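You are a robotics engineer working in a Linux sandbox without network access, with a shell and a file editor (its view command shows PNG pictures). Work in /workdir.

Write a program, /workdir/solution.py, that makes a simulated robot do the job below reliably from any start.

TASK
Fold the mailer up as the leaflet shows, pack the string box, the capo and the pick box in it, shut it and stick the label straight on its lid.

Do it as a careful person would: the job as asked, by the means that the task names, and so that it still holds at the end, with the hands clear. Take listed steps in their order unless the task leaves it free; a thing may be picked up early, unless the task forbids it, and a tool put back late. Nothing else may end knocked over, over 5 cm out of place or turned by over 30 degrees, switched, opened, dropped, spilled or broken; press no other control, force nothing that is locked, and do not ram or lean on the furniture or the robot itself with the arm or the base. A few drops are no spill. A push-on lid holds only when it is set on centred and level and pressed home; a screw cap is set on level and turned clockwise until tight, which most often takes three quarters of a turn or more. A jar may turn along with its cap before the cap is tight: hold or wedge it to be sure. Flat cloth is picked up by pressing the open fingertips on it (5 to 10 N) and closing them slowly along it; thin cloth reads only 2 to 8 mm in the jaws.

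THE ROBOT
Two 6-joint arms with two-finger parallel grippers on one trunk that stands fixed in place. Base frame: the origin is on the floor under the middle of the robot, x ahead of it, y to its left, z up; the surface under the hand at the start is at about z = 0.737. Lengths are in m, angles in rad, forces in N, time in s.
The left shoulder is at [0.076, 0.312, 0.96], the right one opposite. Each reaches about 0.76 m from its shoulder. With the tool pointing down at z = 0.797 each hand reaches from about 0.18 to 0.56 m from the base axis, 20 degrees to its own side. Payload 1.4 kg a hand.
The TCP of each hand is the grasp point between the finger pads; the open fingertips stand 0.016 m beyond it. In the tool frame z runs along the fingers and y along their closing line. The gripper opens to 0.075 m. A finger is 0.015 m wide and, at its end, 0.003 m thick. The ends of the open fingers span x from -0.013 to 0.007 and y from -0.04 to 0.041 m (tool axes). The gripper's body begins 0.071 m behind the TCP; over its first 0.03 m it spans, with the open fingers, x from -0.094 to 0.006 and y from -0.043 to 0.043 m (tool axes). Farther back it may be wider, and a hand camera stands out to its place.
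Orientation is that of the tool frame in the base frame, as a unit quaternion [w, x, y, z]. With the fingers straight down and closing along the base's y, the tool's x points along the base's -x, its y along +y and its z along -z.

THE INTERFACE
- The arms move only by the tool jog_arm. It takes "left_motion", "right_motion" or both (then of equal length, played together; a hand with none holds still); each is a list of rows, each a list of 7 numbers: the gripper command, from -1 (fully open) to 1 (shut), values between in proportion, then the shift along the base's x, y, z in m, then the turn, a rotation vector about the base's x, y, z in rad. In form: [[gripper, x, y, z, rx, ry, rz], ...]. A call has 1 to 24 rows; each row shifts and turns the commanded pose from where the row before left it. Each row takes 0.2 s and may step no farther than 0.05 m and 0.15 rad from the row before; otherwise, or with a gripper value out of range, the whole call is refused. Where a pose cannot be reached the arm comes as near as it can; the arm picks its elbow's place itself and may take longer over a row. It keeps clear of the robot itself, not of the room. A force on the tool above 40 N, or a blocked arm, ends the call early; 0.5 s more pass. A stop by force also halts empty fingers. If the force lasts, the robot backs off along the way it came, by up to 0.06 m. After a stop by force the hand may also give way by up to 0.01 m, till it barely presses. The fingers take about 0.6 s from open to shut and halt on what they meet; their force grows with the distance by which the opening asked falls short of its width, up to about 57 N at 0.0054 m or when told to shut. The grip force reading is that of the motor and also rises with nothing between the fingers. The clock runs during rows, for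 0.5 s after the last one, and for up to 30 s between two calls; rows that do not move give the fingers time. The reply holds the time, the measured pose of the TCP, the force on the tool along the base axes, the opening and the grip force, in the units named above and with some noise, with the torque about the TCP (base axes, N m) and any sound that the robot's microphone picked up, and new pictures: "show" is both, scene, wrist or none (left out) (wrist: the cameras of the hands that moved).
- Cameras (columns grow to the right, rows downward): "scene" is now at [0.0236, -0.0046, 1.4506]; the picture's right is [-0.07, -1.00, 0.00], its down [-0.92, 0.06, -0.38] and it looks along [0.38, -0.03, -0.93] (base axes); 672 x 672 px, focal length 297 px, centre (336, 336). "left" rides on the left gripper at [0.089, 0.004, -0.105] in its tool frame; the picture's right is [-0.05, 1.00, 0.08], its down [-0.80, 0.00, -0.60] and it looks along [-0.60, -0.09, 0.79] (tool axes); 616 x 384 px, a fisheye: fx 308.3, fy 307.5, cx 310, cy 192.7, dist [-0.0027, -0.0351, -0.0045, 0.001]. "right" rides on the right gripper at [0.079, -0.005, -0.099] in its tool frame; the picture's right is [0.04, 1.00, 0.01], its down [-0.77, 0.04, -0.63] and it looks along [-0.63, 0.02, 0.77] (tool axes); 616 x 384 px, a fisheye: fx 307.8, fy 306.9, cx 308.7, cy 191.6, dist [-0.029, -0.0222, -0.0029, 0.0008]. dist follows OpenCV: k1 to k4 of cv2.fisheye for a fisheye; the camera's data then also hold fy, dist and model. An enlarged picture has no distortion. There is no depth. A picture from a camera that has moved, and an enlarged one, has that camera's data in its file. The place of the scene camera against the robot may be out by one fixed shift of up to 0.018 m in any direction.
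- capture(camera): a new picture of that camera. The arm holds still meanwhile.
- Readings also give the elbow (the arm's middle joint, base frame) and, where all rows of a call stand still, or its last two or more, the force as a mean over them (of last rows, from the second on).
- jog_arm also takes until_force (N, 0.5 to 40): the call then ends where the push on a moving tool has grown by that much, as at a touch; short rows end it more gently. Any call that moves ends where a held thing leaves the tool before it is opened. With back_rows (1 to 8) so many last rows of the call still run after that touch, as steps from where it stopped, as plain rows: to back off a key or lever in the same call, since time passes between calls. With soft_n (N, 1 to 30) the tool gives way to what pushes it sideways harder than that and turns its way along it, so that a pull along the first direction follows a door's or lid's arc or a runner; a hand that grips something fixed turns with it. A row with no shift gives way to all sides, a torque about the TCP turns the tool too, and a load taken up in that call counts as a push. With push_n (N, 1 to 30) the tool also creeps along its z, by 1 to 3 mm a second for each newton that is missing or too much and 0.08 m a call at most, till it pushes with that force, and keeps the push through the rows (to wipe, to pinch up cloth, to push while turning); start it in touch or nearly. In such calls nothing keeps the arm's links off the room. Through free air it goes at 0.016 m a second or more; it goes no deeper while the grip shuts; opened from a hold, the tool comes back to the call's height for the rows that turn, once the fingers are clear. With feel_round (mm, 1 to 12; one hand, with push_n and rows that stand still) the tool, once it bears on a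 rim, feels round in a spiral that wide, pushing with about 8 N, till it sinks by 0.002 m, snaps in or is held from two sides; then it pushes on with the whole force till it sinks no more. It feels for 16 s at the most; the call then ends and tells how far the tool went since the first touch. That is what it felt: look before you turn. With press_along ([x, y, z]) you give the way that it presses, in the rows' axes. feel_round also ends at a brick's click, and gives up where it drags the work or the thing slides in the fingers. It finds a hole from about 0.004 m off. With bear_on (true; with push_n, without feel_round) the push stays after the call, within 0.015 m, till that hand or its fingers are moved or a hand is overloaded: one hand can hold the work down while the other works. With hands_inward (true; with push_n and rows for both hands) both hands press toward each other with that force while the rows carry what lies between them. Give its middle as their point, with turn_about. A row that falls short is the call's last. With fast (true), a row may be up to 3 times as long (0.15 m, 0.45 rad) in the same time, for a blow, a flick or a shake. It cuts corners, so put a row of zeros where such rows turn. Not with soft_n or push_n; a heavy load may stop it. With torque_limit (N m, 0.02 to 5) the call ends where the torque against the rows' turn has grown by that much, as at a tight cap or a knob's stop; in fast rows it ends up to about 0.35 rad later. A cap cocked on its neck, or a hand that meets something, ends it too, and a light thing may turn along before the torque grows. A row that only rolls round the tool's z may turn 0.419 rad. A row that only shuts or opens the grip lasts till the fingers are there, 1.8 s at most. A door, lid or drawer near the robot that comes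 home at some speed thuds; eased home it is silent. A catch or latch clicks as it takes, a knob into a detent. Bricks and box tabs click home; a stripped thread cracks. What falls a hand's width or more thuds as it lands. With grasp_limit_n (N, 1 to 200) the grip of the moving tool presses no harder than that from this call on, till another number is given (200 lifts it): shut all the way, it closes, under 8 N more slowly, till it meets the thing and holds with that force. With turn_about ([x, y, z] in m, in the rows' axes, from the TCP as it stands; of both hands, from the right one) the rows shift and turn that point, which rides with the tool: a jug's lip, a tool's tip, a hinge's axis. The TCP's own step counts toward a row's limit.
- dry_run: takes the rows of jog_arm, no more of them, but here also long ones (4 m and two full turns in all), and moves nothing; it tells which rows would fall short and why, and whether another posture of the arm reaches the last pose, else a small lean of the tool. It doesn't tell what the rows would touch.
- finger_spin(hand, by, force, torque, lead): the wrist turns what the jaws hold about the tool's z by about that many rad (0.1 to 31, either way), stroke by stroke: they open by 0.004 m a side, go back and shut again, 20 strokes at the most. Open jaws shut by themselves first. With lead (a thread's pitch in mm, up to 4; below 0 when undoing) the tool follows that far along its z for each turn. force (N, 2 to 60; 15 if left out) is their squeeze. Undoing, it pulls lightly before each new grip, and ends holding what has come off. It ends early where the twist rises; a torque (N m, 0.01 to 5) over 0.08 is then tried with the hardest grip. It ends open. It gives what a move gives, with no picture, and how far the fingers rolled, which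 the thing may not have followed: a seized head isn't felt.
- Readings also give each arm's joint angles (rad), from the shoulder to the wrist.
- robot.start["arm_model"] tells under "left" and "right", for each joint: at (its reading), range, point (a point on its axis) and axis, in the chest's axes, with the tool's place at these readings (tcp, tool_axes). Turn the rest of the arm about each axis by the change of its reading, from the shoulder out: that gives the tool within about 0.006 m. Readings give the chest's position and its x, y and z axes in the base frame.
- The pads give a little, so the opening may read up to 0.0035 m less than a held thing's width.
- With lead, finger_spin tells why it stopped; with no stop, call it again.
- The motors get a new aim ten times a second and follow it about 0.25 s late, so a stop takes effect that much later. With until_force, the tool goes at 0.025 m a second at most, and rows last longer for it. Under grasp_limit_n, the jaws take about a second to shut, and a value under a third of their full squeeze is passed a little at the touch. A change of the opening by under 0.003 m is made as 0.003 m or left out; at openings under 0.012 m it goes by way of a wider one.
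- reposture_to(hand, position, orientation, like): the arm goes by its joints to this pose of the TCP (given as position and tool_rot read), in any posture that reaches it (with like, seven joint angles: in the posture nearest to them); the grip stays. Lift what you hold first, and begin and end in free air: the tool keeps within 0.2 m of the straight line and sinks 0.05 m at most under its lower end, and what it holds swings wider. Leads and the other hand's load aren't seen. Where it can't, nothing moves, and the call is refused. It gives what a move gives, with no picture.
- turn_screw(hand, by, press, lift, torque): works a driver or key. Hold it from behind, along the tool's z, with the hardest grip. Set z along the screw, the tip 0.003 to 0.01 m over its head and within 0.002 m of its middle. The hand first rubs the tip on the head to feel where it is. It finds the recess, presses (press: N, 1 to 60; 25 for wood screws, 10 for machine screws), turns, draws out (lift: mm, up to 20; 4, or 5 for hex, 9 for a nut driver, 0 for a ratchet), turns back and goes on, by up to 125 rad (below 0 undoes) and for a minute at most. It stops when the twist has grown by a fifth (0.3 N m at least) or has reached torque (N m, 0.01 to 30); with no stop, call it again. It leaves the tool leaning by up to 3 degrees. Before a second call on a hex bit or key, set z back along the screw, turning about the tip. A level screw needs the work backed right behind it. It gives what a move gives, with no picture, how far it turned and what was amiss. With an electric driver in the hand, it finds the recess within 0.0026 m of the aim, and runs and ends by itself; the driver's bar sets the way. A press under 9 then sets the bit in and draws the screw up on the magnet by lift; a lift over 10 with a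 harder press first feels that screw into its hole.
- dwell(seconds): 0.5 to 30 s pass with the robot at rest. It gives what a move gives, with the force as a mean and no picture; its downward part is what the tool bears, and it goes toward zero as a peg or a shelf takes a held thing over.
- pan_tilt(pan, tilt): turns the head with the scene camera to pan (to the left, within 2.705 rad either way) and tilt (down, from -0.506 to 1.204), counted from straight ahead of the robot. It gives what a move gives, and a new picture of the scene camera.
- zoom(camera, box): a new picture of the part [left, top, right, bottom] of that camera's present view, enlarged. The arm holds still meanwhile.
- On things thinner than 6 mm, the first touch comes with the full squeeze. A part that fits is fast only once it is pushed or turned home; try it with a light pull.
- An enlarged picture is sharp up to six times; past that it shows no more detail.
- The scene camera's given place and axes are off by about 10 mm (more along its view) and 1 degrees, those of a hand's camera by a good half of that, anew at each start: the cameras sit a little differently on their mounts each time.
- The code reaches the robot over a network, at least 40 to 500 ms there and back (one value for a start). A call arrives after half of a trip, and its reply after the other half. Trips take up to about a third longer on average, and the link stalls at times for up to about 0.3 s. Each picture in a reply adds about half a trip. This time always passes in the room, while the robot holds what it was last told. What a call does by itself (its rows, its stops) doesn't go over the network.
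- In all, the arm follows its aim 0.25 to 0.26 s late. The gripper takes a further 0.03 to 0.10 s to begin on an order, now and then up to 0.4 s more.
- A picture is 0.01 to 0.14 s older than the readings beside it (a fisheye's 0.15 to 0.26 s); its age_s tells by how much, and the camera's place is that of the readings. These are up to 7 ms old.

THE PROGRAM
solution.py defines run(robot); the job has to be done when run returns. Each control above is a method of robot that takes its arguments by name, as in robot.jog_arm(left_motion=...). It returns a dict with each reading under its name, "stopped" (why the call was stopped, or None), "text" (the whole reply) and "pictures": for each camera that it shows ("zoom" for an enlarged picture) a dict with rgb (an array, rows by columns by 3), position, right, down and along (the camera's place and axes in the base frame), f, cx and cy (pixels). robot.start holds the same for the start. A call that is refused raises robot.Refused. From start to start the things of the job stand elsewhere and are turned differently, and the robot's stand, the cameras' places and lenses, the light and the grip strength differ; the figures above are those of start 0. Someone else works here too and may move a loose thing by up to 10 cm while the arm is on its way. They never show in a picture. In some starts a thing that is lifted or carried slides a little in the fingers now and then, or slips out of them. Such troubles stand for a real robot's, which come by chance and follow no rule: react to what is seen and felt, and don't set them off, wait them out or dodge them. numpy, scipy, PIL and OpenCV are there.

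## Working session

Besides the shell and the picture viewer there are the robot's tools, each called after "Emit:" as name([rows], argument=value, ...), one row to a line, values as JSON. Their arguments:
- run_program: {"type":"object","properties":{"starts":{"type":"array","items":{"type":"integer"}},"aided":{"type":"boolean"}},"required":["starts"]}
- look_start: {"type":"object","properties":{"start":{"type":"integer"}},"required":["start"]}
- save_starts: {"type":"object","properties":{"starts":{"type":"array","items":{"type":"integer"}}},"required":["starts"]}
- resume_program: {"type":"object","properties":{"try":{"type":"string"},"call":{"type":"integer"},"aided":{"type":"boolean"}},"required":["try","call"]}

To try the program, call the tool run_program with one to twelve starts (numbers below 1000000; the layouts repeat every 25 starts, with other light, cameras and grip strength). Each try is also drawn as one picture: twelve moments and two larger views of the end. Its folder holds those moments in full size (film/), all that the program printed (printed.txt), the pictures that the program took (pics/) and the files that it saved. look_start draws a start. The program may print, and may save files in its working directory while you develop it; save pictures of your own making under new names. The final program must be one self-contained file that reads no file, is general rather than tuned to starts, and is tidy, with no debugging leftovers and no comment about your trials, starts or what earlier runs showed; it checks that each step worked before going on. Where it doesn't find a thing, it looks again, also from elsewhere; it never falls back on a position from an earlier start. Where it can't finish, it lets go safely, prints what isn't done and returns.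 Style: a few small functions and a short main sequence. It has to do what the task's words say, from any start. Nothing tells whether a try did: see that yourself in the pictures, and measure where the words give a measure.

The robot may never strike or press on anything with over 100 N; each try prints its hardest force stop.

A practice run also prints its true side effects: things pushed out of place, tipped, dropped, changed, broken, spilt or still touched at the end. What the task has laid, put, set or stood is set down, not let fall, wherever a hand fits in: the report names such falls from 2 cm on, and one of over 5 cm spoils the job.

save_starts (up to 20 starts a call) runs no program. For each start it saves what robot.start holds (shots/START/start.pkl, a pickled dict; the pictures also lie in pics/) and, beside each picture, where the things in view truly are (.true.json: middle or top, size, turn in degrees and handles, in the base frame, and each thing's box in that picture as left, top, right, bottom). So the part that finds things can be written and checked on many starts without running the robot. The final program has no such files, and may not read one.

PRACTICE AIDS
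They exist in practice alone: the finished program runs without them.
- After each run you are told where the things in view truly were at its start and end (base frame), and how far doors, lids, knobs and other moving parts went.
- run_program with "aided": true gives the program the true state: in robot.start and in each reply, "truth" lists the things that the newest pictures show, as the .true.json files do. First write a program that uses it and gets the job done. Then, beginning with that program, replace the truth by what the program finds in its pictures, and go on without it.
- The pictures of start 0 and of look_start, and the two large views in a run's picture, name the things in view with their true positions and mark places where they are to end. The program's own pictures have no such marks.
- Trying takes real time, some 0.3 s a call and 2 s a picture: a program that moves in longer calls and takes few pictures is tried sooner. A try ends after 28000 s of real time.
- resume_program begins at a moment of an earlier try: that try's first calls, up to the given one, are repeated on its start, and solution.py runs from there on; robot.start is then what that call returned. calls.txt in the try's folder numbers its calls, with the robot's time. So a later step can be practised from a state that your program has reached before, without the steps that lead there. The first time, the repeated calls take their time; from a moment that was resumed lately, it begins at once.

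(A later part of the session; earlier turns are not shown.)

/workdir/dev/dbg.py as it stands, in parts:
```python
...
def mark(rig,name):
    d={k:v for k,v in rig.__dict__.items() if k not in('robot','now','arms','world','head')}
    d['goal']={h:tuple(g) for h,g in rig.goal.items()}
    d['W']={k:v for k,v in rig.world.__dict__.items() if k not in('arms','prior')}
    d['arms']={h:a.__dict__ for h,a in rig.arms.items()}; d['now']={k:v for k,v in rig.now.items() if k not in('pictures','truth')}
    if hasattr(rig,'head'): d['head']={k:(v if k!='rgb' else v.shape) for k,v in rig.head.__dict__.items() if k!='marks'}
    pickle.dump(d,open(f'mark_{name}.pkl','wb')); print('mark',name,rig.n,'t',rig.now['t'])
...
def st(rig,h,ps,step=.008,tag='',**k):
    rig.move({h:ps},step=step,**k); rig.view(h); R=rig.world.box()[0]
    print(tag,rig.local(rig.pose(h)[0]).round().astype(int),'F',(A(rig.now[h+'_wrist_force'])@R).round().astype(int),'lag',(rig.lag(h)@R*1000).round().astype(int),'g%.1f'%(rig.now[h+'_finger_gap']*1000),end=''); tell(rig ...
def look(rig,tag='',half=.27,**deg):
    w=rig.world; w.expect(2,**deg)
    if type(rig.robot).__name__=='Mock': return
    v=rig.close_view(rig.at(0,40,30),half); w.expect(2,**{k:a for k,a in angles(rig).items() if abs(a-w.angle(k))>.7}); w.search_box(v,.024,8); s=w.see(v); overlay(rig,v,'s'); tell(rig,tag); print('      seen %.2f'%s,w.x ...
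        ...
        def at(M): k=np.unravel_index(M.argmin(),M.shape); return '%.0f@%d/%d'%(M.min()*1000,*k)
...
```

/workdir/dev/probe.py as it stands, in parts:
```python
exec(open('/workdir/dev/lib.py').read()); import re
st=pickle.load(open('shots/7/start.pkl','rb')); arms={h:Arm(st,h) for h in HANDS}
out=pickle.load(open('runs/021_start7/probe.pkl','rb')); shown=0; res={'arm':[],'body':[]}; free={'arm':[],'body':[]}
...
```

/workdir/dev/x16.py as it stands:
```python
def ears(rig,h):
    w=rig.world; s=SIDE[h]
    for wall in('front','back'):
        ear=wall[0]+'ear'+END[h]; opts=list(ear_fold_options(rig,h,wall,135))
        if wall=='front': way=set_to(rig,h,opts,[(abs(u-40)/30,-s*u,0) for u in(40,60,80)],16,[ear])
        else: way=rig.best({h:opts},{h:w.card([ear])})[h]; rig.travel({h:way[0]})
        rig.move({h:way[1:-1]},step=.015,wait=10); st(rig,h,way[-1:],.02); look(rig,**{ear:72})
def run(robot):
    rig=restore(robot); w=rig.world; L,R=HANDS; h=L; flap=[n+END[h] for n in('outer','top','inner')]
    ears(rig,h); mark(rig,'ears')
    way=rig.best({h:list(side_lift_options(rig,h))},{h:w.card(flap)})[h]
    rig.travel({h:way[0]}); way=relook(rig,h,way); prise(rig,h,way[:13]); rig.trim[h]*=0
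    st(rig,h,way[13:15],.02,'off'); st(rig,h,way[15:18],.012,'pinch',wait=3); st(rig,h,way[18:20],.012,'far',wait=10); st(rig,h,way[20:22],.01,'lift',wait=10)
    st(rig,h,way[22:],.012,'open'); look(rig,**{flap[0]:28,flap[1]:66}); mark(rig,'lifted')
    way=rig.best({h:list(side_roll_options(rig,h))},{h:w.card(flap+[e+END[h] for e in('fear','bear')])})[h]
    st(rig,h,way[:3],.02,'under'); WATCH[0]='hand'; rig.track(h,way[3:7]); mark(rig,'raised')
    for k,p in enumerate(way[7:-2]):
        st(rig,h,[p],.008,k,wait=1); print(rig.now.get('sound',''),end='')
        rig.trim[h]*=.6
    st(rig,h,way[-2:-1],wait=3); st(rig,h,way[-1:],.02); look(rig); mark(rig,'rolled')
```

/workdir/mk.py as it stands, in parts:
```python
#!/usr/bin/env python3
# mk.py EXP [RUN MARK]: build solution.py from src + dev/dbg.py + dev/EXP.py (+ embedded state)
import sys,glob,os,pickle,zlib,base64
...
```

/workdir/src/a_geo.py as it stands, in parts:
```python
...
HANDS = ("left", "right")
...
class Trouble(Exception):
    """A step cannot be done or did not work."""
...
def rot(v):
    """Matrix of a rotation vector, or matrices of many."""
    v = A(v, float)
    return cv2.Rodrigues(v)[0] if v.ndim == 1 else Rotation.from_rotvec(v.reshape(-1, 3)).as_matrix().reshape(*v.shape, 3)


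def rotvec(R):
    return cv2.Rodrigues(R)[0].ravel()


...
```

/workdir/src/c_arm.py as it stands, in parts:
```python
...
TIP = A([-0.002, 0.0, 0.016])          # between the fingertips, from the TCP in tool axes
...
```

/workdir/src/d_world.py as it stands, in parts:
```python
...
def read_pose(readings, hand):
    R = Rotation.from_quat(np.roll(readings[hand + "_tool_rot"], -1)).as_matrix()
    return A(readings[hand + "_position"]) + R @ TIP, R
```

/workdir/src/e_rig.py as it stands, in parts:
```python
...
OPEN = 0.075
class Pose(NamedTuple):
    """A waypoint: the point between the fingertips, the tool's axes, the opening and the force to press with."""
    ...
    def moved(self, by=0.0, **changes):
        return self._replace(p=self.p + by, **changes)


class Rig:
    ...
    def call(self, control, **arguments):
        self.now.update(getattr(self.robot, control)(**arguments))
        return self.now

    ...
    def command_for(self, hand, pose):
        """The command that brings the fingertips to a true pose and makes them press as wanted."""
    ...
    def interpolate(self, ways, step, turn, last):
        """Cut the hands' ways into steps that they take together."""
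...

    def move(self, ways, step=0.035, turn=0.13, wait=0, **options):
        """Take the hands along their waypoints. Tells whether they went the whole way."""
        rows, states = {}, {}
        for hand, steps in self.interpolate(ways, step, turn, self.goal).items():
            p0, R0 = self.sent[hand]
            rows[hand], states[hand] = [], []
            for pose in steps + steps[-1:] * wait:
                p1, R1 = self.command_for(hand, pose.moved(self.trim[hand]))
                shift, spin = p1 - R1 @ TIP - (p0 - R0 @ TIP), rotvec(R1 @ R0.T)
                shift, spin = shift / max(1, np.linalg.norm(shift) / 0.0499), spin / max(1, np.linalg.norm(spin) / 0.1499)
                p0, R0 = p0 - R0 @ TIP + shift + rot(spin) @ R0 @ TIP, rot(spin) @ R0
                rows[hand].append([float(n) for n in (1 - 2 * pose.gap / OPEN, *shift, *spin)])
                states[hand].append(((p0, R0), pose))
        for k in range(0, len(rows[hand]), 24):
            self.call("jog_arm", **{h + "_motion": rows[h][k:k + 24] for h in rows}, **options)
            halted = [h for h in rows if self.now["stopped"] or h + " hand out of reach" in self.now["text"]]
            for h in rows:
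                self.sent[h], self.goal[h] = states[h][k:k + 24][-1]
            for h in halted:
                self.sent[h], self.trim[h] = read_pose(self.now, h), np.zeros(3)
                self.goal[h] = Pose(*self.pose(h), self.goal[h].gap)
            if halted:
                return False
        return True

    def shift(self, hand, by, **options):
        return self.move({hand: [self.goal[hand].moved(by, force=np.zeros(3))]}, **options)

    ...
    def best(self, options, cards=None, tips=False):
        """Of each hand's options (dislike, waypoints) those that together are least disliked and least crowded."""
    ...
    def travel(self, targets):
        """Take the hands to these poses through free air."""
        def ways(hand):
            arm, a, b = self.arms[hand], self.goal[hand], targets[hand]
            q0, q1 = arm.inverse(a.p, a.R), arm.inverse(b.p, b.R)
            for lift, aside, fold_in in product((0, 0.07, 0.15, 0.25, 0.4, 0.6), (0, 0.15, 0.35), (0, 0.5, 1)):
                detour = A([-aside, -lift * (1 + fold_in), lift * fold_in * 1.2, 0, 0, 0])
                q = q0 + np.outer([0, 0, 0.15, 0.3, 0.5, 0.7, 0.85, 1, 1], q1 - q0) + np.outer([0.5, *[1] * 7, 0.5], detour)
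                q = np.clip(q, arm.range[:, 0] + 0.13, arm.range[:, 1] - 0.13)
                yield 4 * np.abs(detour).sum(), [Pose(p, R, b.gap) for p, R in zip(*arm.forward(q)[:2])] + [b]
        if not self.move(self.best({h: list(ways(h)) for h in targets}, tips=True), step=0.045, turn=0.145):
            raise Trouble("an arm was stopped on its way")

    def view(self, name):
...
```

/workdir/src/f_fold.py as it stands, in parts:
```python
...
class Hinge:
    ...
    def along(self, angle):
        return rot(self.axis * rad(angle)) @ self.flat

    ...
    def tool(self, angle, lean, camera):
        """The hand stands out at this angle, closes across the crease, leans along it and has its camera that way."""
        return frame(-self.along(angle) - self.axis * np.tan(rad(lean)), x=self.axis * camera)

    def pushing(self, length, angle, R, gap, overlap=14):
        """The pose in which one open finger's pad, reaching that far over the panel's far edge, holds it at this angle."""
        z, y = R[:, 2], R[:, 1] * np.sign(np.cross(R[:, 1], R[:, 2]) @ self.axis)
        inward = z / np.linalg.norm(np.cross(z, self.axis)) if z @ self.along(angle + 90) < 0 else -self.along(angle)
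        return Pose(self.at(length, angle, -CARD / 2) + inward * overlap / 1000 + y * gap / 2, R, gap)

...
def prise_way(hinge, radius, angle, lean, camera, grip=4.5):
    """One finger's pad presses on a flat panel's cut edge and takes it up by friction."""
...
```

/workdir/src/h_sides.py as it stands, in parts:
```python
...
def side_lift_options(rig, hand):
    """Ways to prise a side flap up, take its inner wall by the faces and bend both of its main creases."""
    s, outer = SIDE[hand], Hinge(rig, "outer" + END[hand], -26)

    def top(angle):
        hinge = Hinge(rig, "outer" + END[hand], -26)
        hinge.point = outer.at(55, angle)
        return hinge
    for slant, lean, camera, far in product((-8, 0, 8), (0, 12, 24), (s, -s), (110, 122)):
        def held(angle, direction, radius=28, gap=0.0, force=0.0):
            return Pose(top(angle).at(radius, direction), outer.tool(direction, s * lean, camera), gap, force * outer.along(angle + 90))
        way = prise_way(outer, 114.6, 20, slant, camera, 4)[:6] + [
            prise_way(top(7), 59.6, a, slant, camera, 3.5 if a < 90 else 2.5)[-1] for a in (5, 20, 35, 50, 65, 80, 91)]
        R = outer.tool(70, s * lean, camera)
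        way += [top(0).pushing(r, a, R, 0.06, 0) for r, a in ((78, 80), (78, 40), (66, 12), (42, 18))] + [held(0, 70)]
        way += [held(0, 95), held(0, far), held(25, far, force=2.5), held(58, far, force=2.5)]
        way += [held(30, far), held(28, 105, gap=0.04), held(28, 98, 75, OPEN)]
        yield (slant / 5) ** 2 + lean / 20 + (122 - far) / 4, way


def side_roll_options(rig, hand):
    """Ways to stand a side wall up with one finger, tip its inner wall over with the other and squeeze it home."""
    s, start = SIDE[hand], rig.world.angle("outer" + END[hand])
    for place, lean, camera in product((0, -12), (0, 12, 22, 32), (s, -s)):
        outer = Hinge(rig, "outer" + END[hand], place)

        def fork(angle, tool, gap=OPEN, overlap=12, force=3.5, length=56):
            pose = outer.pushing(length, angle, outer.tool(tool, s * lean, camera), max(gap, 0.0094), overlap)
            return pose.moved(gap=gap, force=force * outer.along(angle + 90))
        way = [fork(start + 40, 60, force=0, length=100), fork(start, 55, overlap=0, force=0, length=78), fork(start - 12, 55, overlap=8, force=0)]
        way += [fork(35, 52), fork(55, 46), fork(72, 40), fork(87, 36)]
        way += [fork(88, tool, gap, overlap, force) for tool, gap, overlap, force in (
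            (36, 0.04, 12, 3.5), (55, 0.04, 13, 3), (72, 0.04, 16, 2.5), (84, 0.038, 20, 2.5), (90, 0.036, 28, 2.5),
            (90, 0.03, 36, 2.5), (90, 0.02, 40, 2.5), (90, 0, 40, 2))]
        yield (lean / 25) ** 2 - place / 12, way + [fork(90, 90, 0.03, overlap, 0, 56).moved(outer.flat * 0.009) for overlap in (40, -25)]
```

Emit:
resume_program(try="049_start13", call=162, aided=true)

```text
start 13: the program ran to its end; ended at 331 s after 67 calls; force stops 0; side effects: pa mailer is still touched; picture: runs/050_start13/film.png
truly, at the start (base frame, m): mailer middle [0.399, 0.083, 0.751], turned -89.0 degrees; string box middle [0.335, 0.376, 0.764], turned -79.0 degrees; mailer inside top [0.403, 0.083, 0.753], turned -89.0 degrees; capo middle [0.419, 0.398, 0.765], turned -76.0 degrees; pick box middle [0.491, 0.401, 0.765], turned -145.0 degrees; label middle [0.572, -0.274, 0.825], turned -74.0 degrees; mailer right front ear middle [0.313, -0.04, 0.751], turned to -0.0 degrees (shut 90.0, open 0.0); mailer left inner wall middle [0.397, 0.27, 0.751], turned to 0.0 degrees (shut 90.0, open 0.0); mailer left wall top middle [0.398, 0.24, 0.751], turned to 0.0 degrees (shut 90.0, open 0.0); mailer front wall middle [0.31, 0.082, 0.751], turned to 0.0 degrees (shut 90.0, open 0.0); mailer left front ear middle [0.31, 0.204, 0.751], turned to -0.0 degrees (shut 90.0, open 0.0); mailer left outer wall middle [0.398, 0.209, 0.751], turned to 0.0 degrees (shut 90.0, open 0.0); spares tray middle [0.419, 0.398, 0.755], turned -76.0 degrees; mailer right outer wall middle [0.4, -0.043, 0.751], turned to 0.0 degrees (shut 90.0, open 0.0); mailer right wall top middle [0.401, -0.074, 0.751], turned to 0.0 degrees (shut 90.0, open 0.0);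 mailer right inner wall middle [0.401, -0.104, 0.751], turned to 0.0 degrees (shut 90.0, open 0.0)
truly, at the end (base frame, m): mailer middle [0.427, 0.037, 0.751], turned -89.0 degrees; string box middle [0.335, 0.376, 0.764], turned -79.0 degrees; mailer inside top [0.431, 0.037, 0.753], turned -89.0 degrees; capo middle [0.419, 0.398, 0.765], turned -76.0 degrees; pick box middle [0.491, 0.401, 0.765], turned -145.0 degrees; label middle [0.572, -0.274, 0.825], turned -74.0 degrees; mailer left front ear middle [0.383, 0.141, 0.783], turned to 69.4 degrees (shut 90.0, open 0.0); mailer front wall middle [0.359, 0.036, 0.778], turned to 75.7 degrees (shut 90.0, open 0.0); mailer right outer wall middle [0.429, -0.089, 0.751], turned to 0.1 degrees (shut 90.0, open 0.0); mailer back wall middle [0.496, 0.038, 0.778], turned to 75.1 degrees (shut 90.0, open 0.0); mailer left back ear middle [0.471, 0.145, 0.783], turned to 63.8 degrees (shut 90.0, open 0.0); mailer left inner wall middle [0.425, 0.205, 0.796], turned to 1.5 degrees (shut 90.0, open 0.0); mailer left outer wall middle [0.426, 0.162, 0.759], turned to 16.4 degrees (shut 90.0, open 0.0); mailer left wall top middle [0.425, 0.19, 0.77], turned to 43.0 degrees (shut 90.0, open 0.0); mailer right front ear middle [0.358, -0.086, 0.776], turned to -7.7 degrees (shut 90.0, open 0.0); mailer left lid wing middle [0.509, 0.145, 0.865], turned to -0.9 degrees (shut 90.0, open 0.0)
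truly, parts that move: mailer right front ear turns from 90 (shut) to 0 (open) degrees: -0 at the start, -19.8 to -0 on the way, -7.7 at the end; mailer left inner wall turns from 90 (shut) to 0 (open) degrees: 0 at the start, -0.2 to 14.4 on the way, 1.5 at the end; mailer left wall top turns from 90 (shut) to 0 (open) degrees: 0 at the start, 0 to 91.8 on the way, 43 at the end; mailer front wall turns from 90 (shut) to 0 (open) degrees: 0 at the start, 0 to 143.3 on the way, 75.7 at the end; mailer left front ear turns from 90 (shut) to 0 (open) degrees: -0 at the start, -21.3 to 126.3 on the way, 69.4 at the end; mailer left outer wall turns from 90 (shut) to 0 (open) degrees: 0 at the start, -1.3 to 61.3 on the way, 16.4 at the end; mailer right outer wall turns from 90 (shut) to 0 (open) degrees: 0 at the start, -0.1 to 0.9 on the way, 0.1 at the end; mailer right wall top turns from 90 (shut) to 0 (open) degrees: 0 at the start, -0.3 to 0.1 on the way, -0.2 at the end
[-135  -99   63] tilt 10@-153 cam@-30 | r d0.7 [40  0 23] tilt 30@-60 cam@-123
 [-91 -27  69] F [ 1  1 -1] lag [1 3 4] g0.0  167  box [428  36 751 -89   0] back=85 bearL=-3 bearR=-7 fearL=69 fearR=-8 front=80
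  168   
      seen 0.84 [423.4  32.1 751.2] -90.2
  plan cost 4.6 room 19 0.0s l d1.0 [-146  102   53] tilt 40@-153 cam@-36
 [-106   10   60] F [ 0  1 -1] lag [0 0 3] g0.0  173   back=80 bearL=72
  174   
      seen 0.90 [423.5  32.  751.2] -90.2
mark ears 174 t 267.4
  plan cost 3.8 room 19 0.0s l d3.6 [-195  -26   25] tilt 6@-180 cam@-90
  relook 0.80 [-1.2 -0.7 -0. ]
off [-186  -27   61] F [1 1 0] lag [0 1 0] g60.2  183   topL=27
pinch [-162  -27   26] F [-2  0  0] lag [-1  1  2] g2.2  185   innerL=13 outerL=4 topL=52
far [-146  -26   29] F [0 1 0] lag [ 2  0 -1] g2.2  187   topL=92
lift [-116  -26   72] F [-1  0 -2] lag [10  4  5] g2.2  189   back=75 bearL=80 fearL=80 front=75 innerL=2 outerL=61 topL=47
open [-137  -27   95] F [ 0  0 -1] lag [0 1 6] g74.9  191   bearL=72 fearL=69 outerL=31 topL=50
  192   
      seen 0.88 [423.2  32.7 751.2] -90.2
mark lifted 192 t 299.0
  plan cost 0.8 room 19 0.0s l d0.8 [-97   0 103] tilt 37@-141 cam@-79
under [-117    7   36] F [0 0 1] lag [ 1 -3 -3] g74.9  194   innerL=-0 outerL=5 topL=34
[-105    7   47] e [-6 -2 -6] F [0 1 0] trim [-5 -2 -5] d [-1  0]  196   outerL=11
[-99   5  57] e [-8 -1 -7] F [0 0 0] trim [-11  -3 -11] d [-1  0]  198   outerL=14 topL=36
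[-98   0  62] e [-2  1 -1] F [0 0 0] trim [-13  -3 -12] d [-1  0]  200   
[-95  -2  69] e [1 2 0] F [ 1 -1  1] trim [-12  -1 -12] d [-2  0]  202   topL=38
[-87  -5  70] e [3 4 5] F [-1 -1  1] trim [-10   3  -8] d [-2  0]  204   innerL=2 outerL=10 topL=43
[-83  -4  71] e [1 4 5] F [-1  0  0] trim [-9  6 -4] d [-2  0]  206   
[-82  -1  74] e [0 1 2] F [0 1 0] trim [-9  6 -3] d [-2  0]  208   outerL=12
mark raised 208 t 312.7
0 [-85   1  64] F [0 1 1] lag [0 1 0] g40.0  210   outerL=16
1 [-76  -1  57] F [ 0  1 -1] lag [1 3 4] g40.0  212   
2 [-70   2  53] F [0 1 0] lag [ 0  1 -1] g40.0  214   
3 [-67   3  43] F [-1 -1  0] lag [0 1 1] g37.1  216   
4 [-67  15  33] F [0 0 0] lag [1 0 0] g37.1  218   
5 [-69  17  27] F [ 0 -1  1] lag [ 0  1 -1] g30.1  220   
6 [-74  18  21] F [ 1 -1  1] lag [0 2 0] g19.8  222   
7 [-82  19  19] F [ 0  0 -1] lag [-1  0  2] g0.0  224   
 [-90  15  17] F [ 1  0 -1] lag [-2  1  1] g30.1  226   bearL=64
 [-91 -11  79] F [0 1 0] lag [-1  2  3] g30.1  228   
  229   
      seen 0.85 [423.5  33.  751.2] -90.3
mark rolled 229 t 329.9
```

```bash
cd /workdir && head -24 runs/050_start13/printed.txt | cut -c1-150
```

```text
  plan cost 0.9 room 19 0.3s l d0.1 [-135  -99   63] tilt 10@-153 cam@-30 | r d0.7 [40  0 23] tilt 30@-60 cam@-123
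 [-91 -27  69] F [ 1  1 -1] lag [1 3 4] g0.0  167  box [428  36 751 -89   0] back=85 bearL=-3 bearR=-7 fearL=69 fearR=-8 front=80
  168   
      seen 0.84 [423.4  32.1 751.2] -90.2
  plan cost 4.6 room 19 0.0s l d1.0 [-146  102   53] tilt 40@-153 cam@-36
 [-106   10   60] F [ 0  1 -1] lag [0 0 3] g0.0  173   back=80 bearL=72
  174   
      seen 0.90 [423.5  32.  751.2] -90.2
mark ears 174 t 267.4
  plan cost 3.8 room 19 0.0s l d3.6 [-195  -26   25] tilt 6@-180 cam@-90
  relook 0.80 [-1.2 -0.7 -0. ]
off [-186  -27   61] F [1 1 0] lag [0 1 0] g60.2  183   topL=27
pinch [-162  -27   26] F [-2  0  0] lag [-1  1  2] g2.2  185   innerL=13 outerL=4 topL=52
far [-146  -26   29] F [0 1 0] lag [ 2  0 -1] g2.2  187   topL=92
lift [-116  -26   72] F [-1  0 -2] lag [10  4  5] g2.2  189   back=75 bearL=80 fearL=80 front=75 innerL=2 outerL=61 topL=47
open [-137  -27   95] F [ 0  0 -1] lag [0 1 6] g74.9  191   bearL=72 fearL=69 outerL=31 topL=50
  192   
      seen 0.88 [423.2  32.7 751.2] -90.2
mark lifted 192 t 299.0
  plan cost 0.8 room 19 0.0s l d0.8 [-97   0 103] tilt 37@-141 cam@-79
under [-117    7   36] F [0 0 1] lag [ 1 -3 -3] g74.9  194   innerL=-0 outerL=5 topL=34
[-105    7   47] e [-6 -2 -6] F [0 1 0] trim [-5 -2 -5] d [-1  0]  196   outerL=11
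[-99   5  57] e [-8 -1 -7] F [0 0 0] trim [-11  -3 -11] d [-1  0]  198   outerL=14 topL=36
[-98   0  62] e [-2  1 -1] F [0 0 0] trim [-13  -3 -12] d [-1  0]  200   
```

```bash
cd /workdir && python3 - <<'E'
s=open('src/h_sides.py').read()
a=s.index('    for slant, lean, camera, far'); b=s.index('def side_roll_options')
s=s[:a]+'''    for slant, lean, camera in product((-8, 0, 8), (0, 12, 24), (s, -s)):
        def held(angle, direction, radius=25, gap=0.0, force=0.0):
            return Pose(top(angle).at(radius, direction), outer.tool(direction, s * lean, camera), gap, force * outer.along(angle + 90))
        way = prise_way(outer, 114.6, 20, slant, camera, 4)[:6] + [
            prise_way(top(7), 59.6, a, slant, camera, 3.5 if a < 90 else 2.5)[-1] for a in (5, 20, 35, 50, 65, 80, 91)]
        R = outer.tool(78, s * lean, camera)
        way += [top(0).pushing(r, a, R, gap, 0) for r, a, gap in ((75, 80, 0.05), (75, 40, 0.02), (66, 10, 0))]
        way += [top(lift).pushing(59.6, a, R, 0, 16).moved(force=1.8 * outer.along(a + 90))
                for a, lift in ((45, 7), (75, 7), (100, 6), (120, 4), (140, 1), (155, 0), (168, 0))]
        way += [top(0).pushing(59.6, a, R, 0, 16) for a in (150, 120, 90, 60)]
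        way += [held(0, 80, 80), held(0, 88, 75, 0.06), held(0, 88, gap=0.06), held(0, 88)]
        way += [held(20, 98, force=2.5), held(40, 108, force=2.5), held(55, 115, force=2.5)]
        way += [held(30, 110), held(28, 108, gap=0.04), held(28, 100, 75, OPEN)]
        yield (slant / 5) ** 2 + lean / 20, way


'''+s[b:]
s=s.replace('''        way = [fork(start + 40, 60, force=0, length=100), fork(start, 55, overlap=0, force=0, length=78), fork(start - 12, 55, overlap=8, force=0)]
''','''        way = [fork(start, 85, overlap=-30, force=0, length=75), fork(start - 6, 65, overlap=-15, force=0, length=66), fork(start - 10, 55, overlap=8, force=0)]
''')
open('src/h_sides.py','w').write(s)
s=open('dev/x16.py').read()
open('dev/dbg.py','a').write(s[:s.index('def run')])
s=s[s.index('def run'):].replace("    ears(rig,h); mark(rig,'ears')\n","")
a=s.index("    st(rig,h,way[13:15]"); b=s.index("look(rig,**{flap")
s=s[:a]+'''    st(rig,h,way[13:16],.02,'off'); st(rig,h,way[16:23],.012,'top',wait=15); st(rig,h,way[23:30],.02,'over'); st(rig,h,way[30:31],.012,'pinch',wait=3); st(rig,h,way[31:34],.01,'lift',wait=10)
    st(rig,h,way[34:],.012,'open'); '''+s[b:]
open('dev/x16.py','w').write(s)
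E
./mo x16 050 ears
```

```text
resume 050_start13 call 174
  plan cost 18.1 room 19 0.0s l d1.2 [-195  -26   25] tilt 6@-180 cam@-90
  why l 0 cost 14.2 d1.2 slack 664@12/3 table 10@2/2 robot 19@0/28 card -3@22/9 | [-147  -26   50] tilt 27@-115 cam@-85 > [-134  -26  101] tilt 26@-69 cam@-94
  plan cost 1.7 room 19 0.0s l d1.6 [-131  -19   69] tilt 32@-98 cam@-87
mock calls 52 t 54.19999999999998
```

Emit:
resume_program(try="050_start13", call=174, aided=true)

```text
start 13: the program ran to its end; ended at 340 s after 61 calls; force stops 0; side effects: pa mailer is still touched; picture: runs/051_start13/film.png
truly, at the start (base frame, m): mailer middle [0.399, 0.083, 0.751], turned -89.0 degrees; string box middle [0.335, 0.376, 0.764], turned -79.0 degrees; mailer inside top [0.403, 0.083, 0.753], turned -89.0 degrees; capo middle [0.419, 0.398, 0.765], turned -76.0 degrees; pick box middle [0.491, 0.401, 0.765], turned -145.0 degrees; label middle [0.572, -0.274, 0.825], turned -74.0 degrees; mailer right front ear middle [0.313, -0.04, 0.751], turned to -0.0 degrees (shut 90.0, open 0.0); mailer left inner wall middle [0.397, 0.27, 0.751], turned to 0.0 degrees (shut 90.0, open 0.0); mailer left wall top middle [0.398, 0.24, 0.751], turned to 0.0 degrees (shut 90.0, open 0.0); mailer front wall middle [0.31, 0.082, 0.751], turned to 0.0 degrees (shut 90.0, open 0.0); mailer left front ear middle [0.31, 0.204, 0.751], turned to -0.0 degrees (shut 90.0, open 0.0); mailer left outer wall middle [0.398, 0.209, 0.751], turned to 0.0 degrees (shut 90.0, open 0.0); spares tray middle [0.419, 0.398, 0.755], turned -76.0 degrees; mailer right outer wall middle [0.4, -0.043, 0.751], turned to 0.0 degrees (shut 90.0, open 0.0); mailer right wall top middle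 [0.401, -0.074, 0.751], turned to 0.0 degrees (shut 90.0, open 0.0); mailer right inner wall middle [0.401, -0.104, 0.751], turned to 0.0 degrees (shut 90.0, open 0.0)
truly, at the end (base frame, m): mailer middle [0.431, 0.035, 0.751], turned -91.0 degrees; string box middle [0.335, 0.376, 0.764], turned -79.0 degrees; mailer inside top [0.435, 0.035, 0.753], turned -91.0 degrees; capo middle [0.419, 0.398, 0.765], turned -76.0 degrees; pick box middle [0.491, 0.401, 0.765], turned -145.0 degrees; label middle [0.572, -0.274, 0.825], turned -74.0 degrees; mailer left front ear middle [0.393, 0.141, 0.78], turned to 66.6 degrees (shut 90.0, open 0.0); mailer front wall middle [0.366, 0.036, 0.778], turned to 82.6 degrees (shut 90.0, open 0.0); mailer back wall middle [0.497, 0.033, 0.778], turned to 79.5 degrees (shut 90.0, open 0.0); mailer right outer wall middle [0.428, -0.091, 0.751], turned to 0.1 degrees (shut 90.0, open 0.0); mailer left back ear middle [0.475, 0.142, 0.781], turned to 62.1 degrees (shut 90.0, open 0.0); mailer right front ear middle [0.36, -0.086, 0.777], turned to -7.7 degrees (shut 90.0, open 0.0); mailer left outer wall middle [0.433, 0.161, 0.751], turned to -0.0 degrees (shut 90.0, open 0.0); mailer left lid wing middle [0.507, 0.14, 0.867], turned to -0.9 degrees (shut 90.0, open 0.0); mailer right back ear middle [0.498, -0.089, 0.776], turned to -6.9 degrees (shut 90.0, open 0.0); mailer left wall top middle [0.434, 0.192, 0.752], turned to 11.9 degrees (shut 90.0, open 0.0)
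truly, parts that move: mailer right front ear turns from 90 (shut) to 0 (open) degrees: -0 at the start, -7.7 to -0 on the way, -7.7 at the end; mailer left inner wall turns from 90 (shut) to 0 (open) degrees: 0 at the start, -2.4 to 15.4 on the way, 1 at the end; mailer left wall top turns from 90 (shut) to 0 (open) degrees: 0 at the start, 0 to 63.9 on the way, 11.9 at the end; mailer front wall turns from 90 (shut) to 0 (open) degrees: 0 at the start, 0 to 83.1 on the way, 82.6 at the end; mailer left front ear turns from 90 (shut) to 0 (open) degrees: -0 at the start, -3.1 to 126.3 on the way, 66.6 at the end; mailer left outer wall turns from 90 (shut) to 0 (open) degrees: 0 at the start, 0 to 4.3 on the way, -0 at the end; mailer right outer wall turns from 90 (shut) to 0 (open) degrees: 0 at the start, 0 to 0.1 on the way, 0.1 at the end; mailer right wall top turns from 90 (shut) to 0 (open) degrees: 0 at the start, -0.2 to 0 on the way, -0.2 at the end
  plan cost 18.1 room 19 0.0s l d1.2 [-195  -26   25] tilt 6@-180 cam@-90
  why l 0 cost 14.2 d1.2 slack 664@12/3 table 10@2/2 robot 19@0/28 card -3@22/9 | [-147  -26   50] tilt 27@-115 cam@-85 > [-134  -26  101] tilt 26@-69 cam@-94
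  relook 0.88 [-0.2 -1.3  0. ]
off [-218  -24   14] F [1 0 2] lag [ 0 -2 -2] g0.0  182  box [428  36 751 -89   0] back=80 bearR=-7 fearL=69 fearR=-8 front=80 innerL=-2 topL=11
top [-113  -33    8] F [0 0 0] lag [ 1  1 -1] g0.0  185   bearL=72 fearL=72 innerL=-0 topL=22
over [-153  -26   28] F [-1  1  0] lag [-1  0 -2] g59.5  187   fearL=69
pinch [-154  -26   28] F [-1  0  0] lag [ 0  0 -2] g0.0  189   
lift [-110  -22   73] F [0 0 0] lag [3 2 0] g0.0  191   
open [-136  -26   97] F [-1  0  0] lag [2 0 5] g74.9  193   
  194   
      seen 0.76 [423.2  32.4 751.2] -90.1
mark lifted 194 t 305.7
  plan cost 1.7 room 19 0.0s l d1.6 [-139  -19   33] tilt 32@-98 cam@-87
under [-124   26   28] F [-7 -7 16] lag [  6 -21 -23] g74.6  196  box [431  35 751 -91   0] topL=0
[-124   26   29] e [  9 -21 -11] F [-4 -1  5] trim [  7 -16  -9] d [0 0]  198   topL=3
[-99   3  31] e [-13   4  -2] F [0 1 0] trim [ -4 -14 -11] d [0 0]  200   topL=12
[-103   -1   40] e [-7  8  0] F [1 0 0] trim [-10  -8 -11] d [-1  0]  202   
[-103    2   52] e [-3  3 -2] F [ 0  0 -1] trim [-12  -5 -12] d [-1 -1]  204   
[-101   -3   60] e [1 4 1] F [1 0 0] trim [-11  -2 -11] d [-1  0]  206   
[-93  -4  69] e [0 4 0] F [0 0 0] trim [-12   1 -12] d [-2 -1]  208   
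[-86  -5  68] e [2 4 6] F [0 0 1] trim [-10   5  -7] d [-2 -1]  210   fearL=77
[-84  -2  72] e [2 1 4] F [-1 -1  1] trim [-9  5 -4] d [-2 -1]  212   fearL=81
[-81  -2  75] e [-1  2  1] F [ 0  1 -1] trim [-10   7  -3] d [-2 -1]  214   fearL=83
mark raised 214 t 321.9
0 [-87   1  64] F [0 1 1] lag [ 1  1 -1] g40.0  216   fearL=67 front=82
1 [-77   0  58] F [ 1  1 -1] lag [1 3 3] g40.0  218   
2 [-69   3  52] F [ 0 -1  0] lag [0 1 1] g40.0  220   
3 [-67   4  45] F [ 0  0 -1] lag [0 1 0] g37.1  222   
4 [-66  22  35] F [-1 -1  0] lag [0 1 0] g37.1  224   
5 [-70  26  27] F [ 1 -1  0] lag [1 2 0] g30.1  226   
6 [-74  29  23] F [0 0 0] lag [ 0  0 -1] g19.8  228   
7 [-81  28  21] F [0 0 0] lag [-1  0  1] g0.0  230   
 [-91  26  18] F [-1  0  0] lag [-1  0 -1] g30.1  232   bearL=62
 [-94 -14  80] F [0 0 0] lag [ 2 -1  2] g30.1  234   
  235   
      seen 0.90 [426.6  30.7 751.2] -92.2
mark rolled 235 t 339.3
```

```bash
cd /workdir && head -16 runs/051_start13/printed.txt | cut -c1-150
```

```text
  plan cost 18.1 room 19 0.0s l d1.2 [-195  -26   25] tilt 6@-180 cam@-90
  why l 0 cost 14.2 d1.2 slack 664@12/3 table 10@2/2 robot 19@0/28 card -3@22/9 | [-147  -26   50] tilt 27@-115 cam@-85 > [-134  -26  101] tilt 26@-69
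  relook 0.88 [-0.2 -1.3  0. ]
off [-218  -24   14] F [1 0 2] lag [ 0 -2 -2] g0.0  182  box [428  36 751 -89   0] back=80 bearR=-7 fearL=69 fearR=-8 front=80 innerL=-2 topL=11
top [-113  -33    8] F [0 0 0] lag [ 1  1 -1] g0.0  185   bearL=72 fearL=72 innerL=-0 topL=22
over [-153  -26   28] F [-1  1  0] lag [-1  0 -2] g59.5  187   fearL=69
pinch [-154  -26   28] F [-1  0  0] lag [ 0  0 -2] g0.0  189   
lift [-110  -22   73] F [0 0 0] lag [3 2 0] g0.0  191   
open [-136  -26   97] F [-1  0  0] lag [2 0 5] g74.9  193   
  194   
      seen 0.76 [423.2  32.4 751.2] -90.1
mark lifted 194 t 305.7
  plan cost 1.7 room 19 0.0s l d1.6 [-139  -19   33] tilt 32@-98 cam@-87
under [-124   26   28] F [-7 -7 16] lag [  6 -21 -23] g74.6  196  box [431  35 751 -91   0] topL=0
[-124   26   29] e [  9 -21 -11] F [-4 -1  5] trim [  7 -16  -9] d [0 0]  198   topL=3
[-99   3  31] e [-13   4  -2] F [0 1 0] trim [ -4 -14 -11] d [0 0]  200   topL=12
```

```bash
cd /workdir && python3 - <<'E'
s=open('src/h_sides.py').read()
s=s.replace('END[hand], -26)','END[hand], -8)')
s=s.replace("prise_way(top(7), 59.6, a, slant, camera,","prise_way(top(7), 59.6, a, np.interp(a, (20, 80), (slant, s * lean)), camera,")
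s=s.replace("((75, 80, 0.05), (75, 40, 0.02), (66, 10, 0))","((80, 80, 0), (82, 35, 0), (69, 8, 0))").replace("(0, 12, 24), (s, -s)","(0, 12, 24, 32), (s, -s)")
open('src/h_sides.py','w').write(s)
s=open('dev/x16.py').read()
s=s.replace("rig.trim[h]*=0\n","rig.call('dwell',seconds=1.5); rig.trim[h]*=0\n").replace("'pinch',wait=3);","'pinch',wait=3); assert type(robot).__name__=='Mock' or rig.now[h+'_finger_gap']>.001;")
open('dev/x16.py','w').write(s)
E
./mo x16 050 ears
```

```text
resume 050_start13 call 174
  plan cost 23.1 room 19 0.0s l d1.6 [-195   -8   25] tilt 6@-180 cam@-90
  why l 0 cost 21.4 d1.6 slack 631@15/2 table 10@2/2 robot 19@0/28 card -4@21/7 | [-147   -8   50] tilt 34@-108 cam@-83 > [-134   -8  101] tilt 33@-74 cam@-96
  plan cost 1.7 room 19 0.0s l d1.6 [-131  -19   69] tilt 32@-98 cam@-87
mock calls 53 t 53.79999999999998
```

Emit:
resume_program(try="050_start13", call=174, aided=true)

```text
start 13: the program crashed; ended at 302 s after 16 calls; force stops 0; side effects: none; picture: runs/052_start13/film.png
truly, at the start (base frame, m): mailer middle [0.399, 0.083, 0.751], turned -89.0 degrees; string box middle [0.335, 0.376, 0.764], turned -79.0 degrees; mailer inside top [0.403, 0.083, 0.753], turned -89.0 degrees; capo middle [0.419, 0.398, 0.765], turned -76.0 degrees; pick box middle [0.491, 0.401, 0.765], turned -145.0 degrees; label middle [0.572, -0.274, 0.825], turned -74.0 degrees; mailer right front ear middle [0.313, -0.04, 0.751], turned to -0.0 degrees (shut 90.0, open 0.0); mailer left inner wall middle [0.397, 0.27, 0.751], turned to 0.0 degrees (shut 90.0, open 0.0); mailer left wall top middle [0.398, 0.24, 0.751], turned to 0.0 degrees (shut 90.0, open 0.0); mailer front wall middle [0.31, 0.082, 0.751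], turned to 0.0 degrees (shut 90.0, open 0.0); mailer left front ear middle [0.31, 0.204, 0.751], turned to -0.0 degrees (shut 90.0, open 0.0); mailer left outer wall middle [0.398, 0.209, 0.751], turned to 0.0 degrees (shut 90.0, open 0.0); spares tray middle [0.419, 0.398, 0.755], turned -76.0 degrees; mailer right outer wall middle [0.4, -0.043, 0.751], turned to 0.0 degrees (shut 90.0, open 0.0); mailer right wall top middle [0.401, -0.074, 0.751], turned to 0.0 degrees (shut 90.0, open 0.0); mailer right inner wall middle [0.401, -0.104, 0.751], turned to 0.0 degrees (shut 90.0, open 0.0)
truly, at the end (base frame, m): mailer middle [0.447, -0.053, 0.751], turned -85.0 degrees; string box middle [0.335, 0.376, 0.764], turned -79.0 degrees; capo middle [0.419, 0.398, 0.765], turned -76.0 degrees; pick box middle [0.491, 0.401, 0.765], turned -145.0 degrees; label middle [0.572, -0.274, 0.825], turned -74.0 degrees; mailer left front ear middle [0.396, 0.048, 0.781], turned to 69.0 degrees (shut 90.0, open 0.0); mailer front wall middle [0.381, -0.059, 0.778], turned to 79.8 degrees (shut 90.0, open 0.0); mailer left inner wall middle [0.43, 0.126, 0.775], turned to 1.3 degrees (shut 90.0, open 0.0); mailer left outer wall middle [0.435, 0.073, 0.752], turned to 2.3 degrees (shut 90.0, open 0.0); mailer left back ear middle [0.479, 0.054, 0.782], turned to 71.5 degrees (shut 90.0, open 0.0); mailer left wall top middle [0.432, 0.103, 0.756], turned to 36.5 degrees (shut 90.0, open 0.0); mailer back wall middle [0.515, -0.046, 0.778], turned to 77.3 degrees (shut 90.0, open 0.0); mailer lid middle [0.526, -0.045, 0.865], turned to 7.7 degrees (shut 90.0, open 0.0); mailer left lid wing middle [0.516, 0.062, 0.866], turned to -0.9 degrees (shut 90.0, open 0.0); mailer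 right outer wall middle [0.459, -0.178, 0.751], turned to 0.0 degrees (shut 90.0, open 0.0); mailer right front ear middle [0.389, -0.181, 0.776], turned to -7.7 degrees (shut 90.0, open 0.0)
truly, parts that move: mailer right front ear turns from 90 (shut) to 0 (open) degrees: -0 at the start, -7.7 to -0 on the way, -7.7 at the end; mailer left inner wall turns from 90 (shut) to 0 (open) degrees: 0 at the start, -1.5 to 13.5 on the way, 1.3 at the end; mailer left wall top turns from 90 (shut) to 0 (open) degrees: 0 at the start, 0 to 65.5 on the way, 36.5 at the end; mailer front wall turns from 90 (shut) to 0 (open) degrees: 0 at the start, 0 to 79.8 on the way, 79.8 at the end; mailer left front ear turns from 90 (shut) to 0 (open) degrees: -0 at the start, -0 to 69.4 on the way, 69 at the end; mailer left outer wall turns from 90 (shut) to 0 (open) degrees: 0 at the start, 0 to 5.6 on the way, 2.3 at the end; mailer right outer wall turns from 90 (shut) to 0 (open) degrees: 0 at the start, 0 to 0.1 on the way, 0 at the end; mailer right wall top turns from 90 (shut) to 0 (open) degrees: 0 at the start, -0.2 to 0 on the way, -0.2 at the end
  plan cost 23.1 room 19 0.0s l d1.6 [-195   -8   25] tilt 6@-180 cam@-90
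  why l 0 cost 21.4 d1.6 slack 631@15/2 table 10@2/2 robot 19@0/28 card -4@21/7 | [-147   -8   50] tilt 34@-108 cam@-83 > [-134   -8  101] tilt 33@-74 cam@-96
  relook 0.79 [ 0.3 -0.8 -0. ]
  ! 182 stopped in row 9 (left hand): the held thing left the tool; the commanded pose is now the measured one ['stopped in r..opped in row 9 (left hand): the held thing left the tool; the commanded pose is now the measured one']
off [-222   -6   10] F [-1  1  0] lag [0 0 0] g0.0  183  box [429  40 751 -92   0] back=79 bearR=-7 fearL=69 fearR=-8 front=80 outerL=3 topL=27
top [-114  -17    6] F [-1  1  0] lag [ 1  2 -1] g0.0  186  box [447 -53 751 -85   0] back=77 bearL=72 lid=8 topL=36
over [-154   -9   27] F [ 0 -1  1] lag [ 0  1 -1] g59.8  188   
pinch [-154   -9   26] F [1 0 0] lag [0 1 0] g0.0  190   
Traceback (most recent call last):
  File "solution.py", line 1150, in run
    st(rig,h,way[13:16],.02,'off'); st(rig,h,way[16:23],.012,'top',wait=15); st(rig,h,way[23:30],.02,'over'); st(rig,h,way[30:31],.012,'pinch',wait=3); assert type(robot).__name__=='Mock' or rig.now[h+'_finger_gap']>.001; st(rig,h,way[31:34],.01,'lift',wait=10)
                                                                                                                                                               ^^^^^^^^^^^^^^^^^^^^^^^^^^^^^^^^^^^^^^^^^^^^^^^^^^^^^^^^^^^^^
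AssertionError
```

```bash
cd /workdir && tail -12 runs/052_start13/calls.txt | cut -c1-250; python3 m.py 052 500 3 0-400:left
```

```text
179 277.8 s jog_arm
180 281.2 s jog_arm
181 283.4 s dwell
182 286.7 s jog_arm
183 286.9 s capture
184 292.6 s jog_arm
185 294.7 s jog_arm
186 295.0 s capture
187 298.8 s jog_arm
188 299.0 s capture
189 301.1 s jog_arm
190 301.3 s capture
runs/052_start13 5 (1500, 622)
```

View /tmp/a.png

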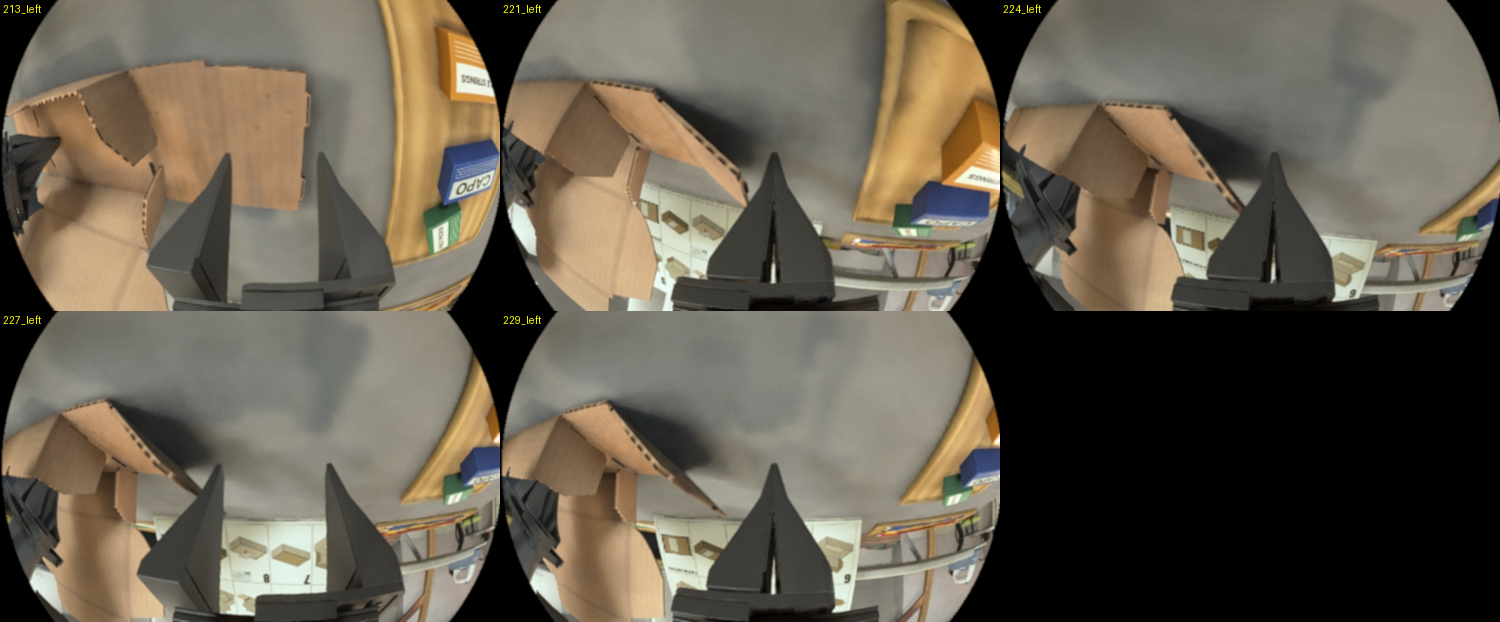

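```bash
cd /workdir && python3 - <<'E'
s=open('src/e_rig.py').read()
a=s.index('    def move('); b=s.index('    def shift(')
s=s[:a]+'''    def rows(self, hand, poses):
        """The rows that take a hand's command through these poses."""
        rows = []
        for pose, (p1, R1) in [(pose, self.command_for(hand, pose.moved(self.trim[hand]))) for pose in poses]:
            p0, R0 = self.sent[hand]
            shift, spin = p1 - R1 @ TIP - (p0 - R0 @ TIP), rotvec(R1 @ R0.T)
            shift, spin = shift / max(1, np.linalg.norm(shift) / 0.0499), spin / max(1, np.linalg.norm(spin) / 0.1499)
            self.sent[hand], self.goal[hand] = (p0 - R0 @ TIP + shift + rot(spin) @ R0 @ TIP, rot(spin) @ R0), pose
            rows.append([float(n) for n in (1 - 2 * pose.gap / OPEN, *shift, *spin)])
        return rows

    def move(self, ways, step=0.035, turn=0.13, wait=0, **options):
        """Take the hands along their waypoints. A stop takes both hands' commands back to where they are."""
        steps = {h: way + way[-1:] * wait for h, way in self.interpolate(ways, step, turn, self.goal).items()}
        while any(steps.values()):
            self.call("jog_arm", **{h + "_motion": self.rows(h, way[:24]) for h, way in steps.items()}, **options)
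            done, stopped = 24, self.now["stopped"]
            if stopped or "out of reach" in self.now["text"]:
                meant = dict(self.goal)
                for h in HANDS:
                    if stopped or h + " hand out of reach" in self.now["text"]:
                        self.sent[h], self.goal[h] = read_pose(self.now, h), Pose(*self.pose(h), meant[h].gap)
                        self.trim[h] = np.zeros(3)
                slip = re.search(r"row (\\d+).*left the tool", stopped or "")
                if not slip:
                    raise Trouble("an arm was stopped on its way")
                done = int(slip[1])
                self.move({h: [steps[h][done - 1] if h in steps else meant[h]] for h in HANDS}, step=0.015)
            steps = {h: way[done:] for h, way in steps.items()}

'''+s[b:]
s=s.replace('''        if not self.move(self.best({h: list(ways(h)) for h in targets}, tips=True), step=0.045, turn=0.145):
            raise Trouble("an arm was stopped on its way")
''','''        self.move(self.best({h: list(ways(h)) for h in targets}, tips=True), step=0.045, turn=0.145)
''').replace("        return self.move({hand: [self.goal[hand].moved(by","        self.move({hand: [self.goal[hand].moved(by")
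open('src/e_rig.py','w').write(s)
s=open('src/a_geo.py').read()
open('src/a_geo.py','w').write('import re\n'+s)
s=open('src/h_sides.py').read()
s=s.replace("((80, 80, 0), (82, 35, 0), (69, 8, 0))","((82, 75, 0.05), (82, 55, 0), (82, 30, 0), (69, 8, 0))").replace("(5, 20, 35, 50, 65, 80, 91)","(10, 30, 48, 65, 80, 93)").replace("R = outer.tool(78,","R = outer.tool(72,")
open('src/h_sides.py','w').write(s)
E
./mo x16 050 ears
```

```text
resume 050_start13 call 174
  plan cost 17.8 room 19 0.0s l d1.6 [-195   -8   25] tilt 6@-180 cam@-90
  why l 0 cost 16.1 d1.6 slack 628@15/2 table 10@2/2 robot 19@0/28 card -2@22/9 | [-147   -8   50] tilt 36@-116 cam@-79 > [-134   -8  101] tilt 33@-74 cam@-96
  plan cost 1.7 room 19 0.0s l d1.6 [-131  -19   69] tilt 32@-98 cam@-87
mock calls 53 t 54.39999999999998
```

```bash
cd /workdir && sed -i 's/way\[:13\]/way[:12]/; s/way\[13:16\]/way[12:16]/' dev/x16.py && ./mo x16 050 ears | tail -1
```

```text
mock calls 53 t 53.99999999999998
```

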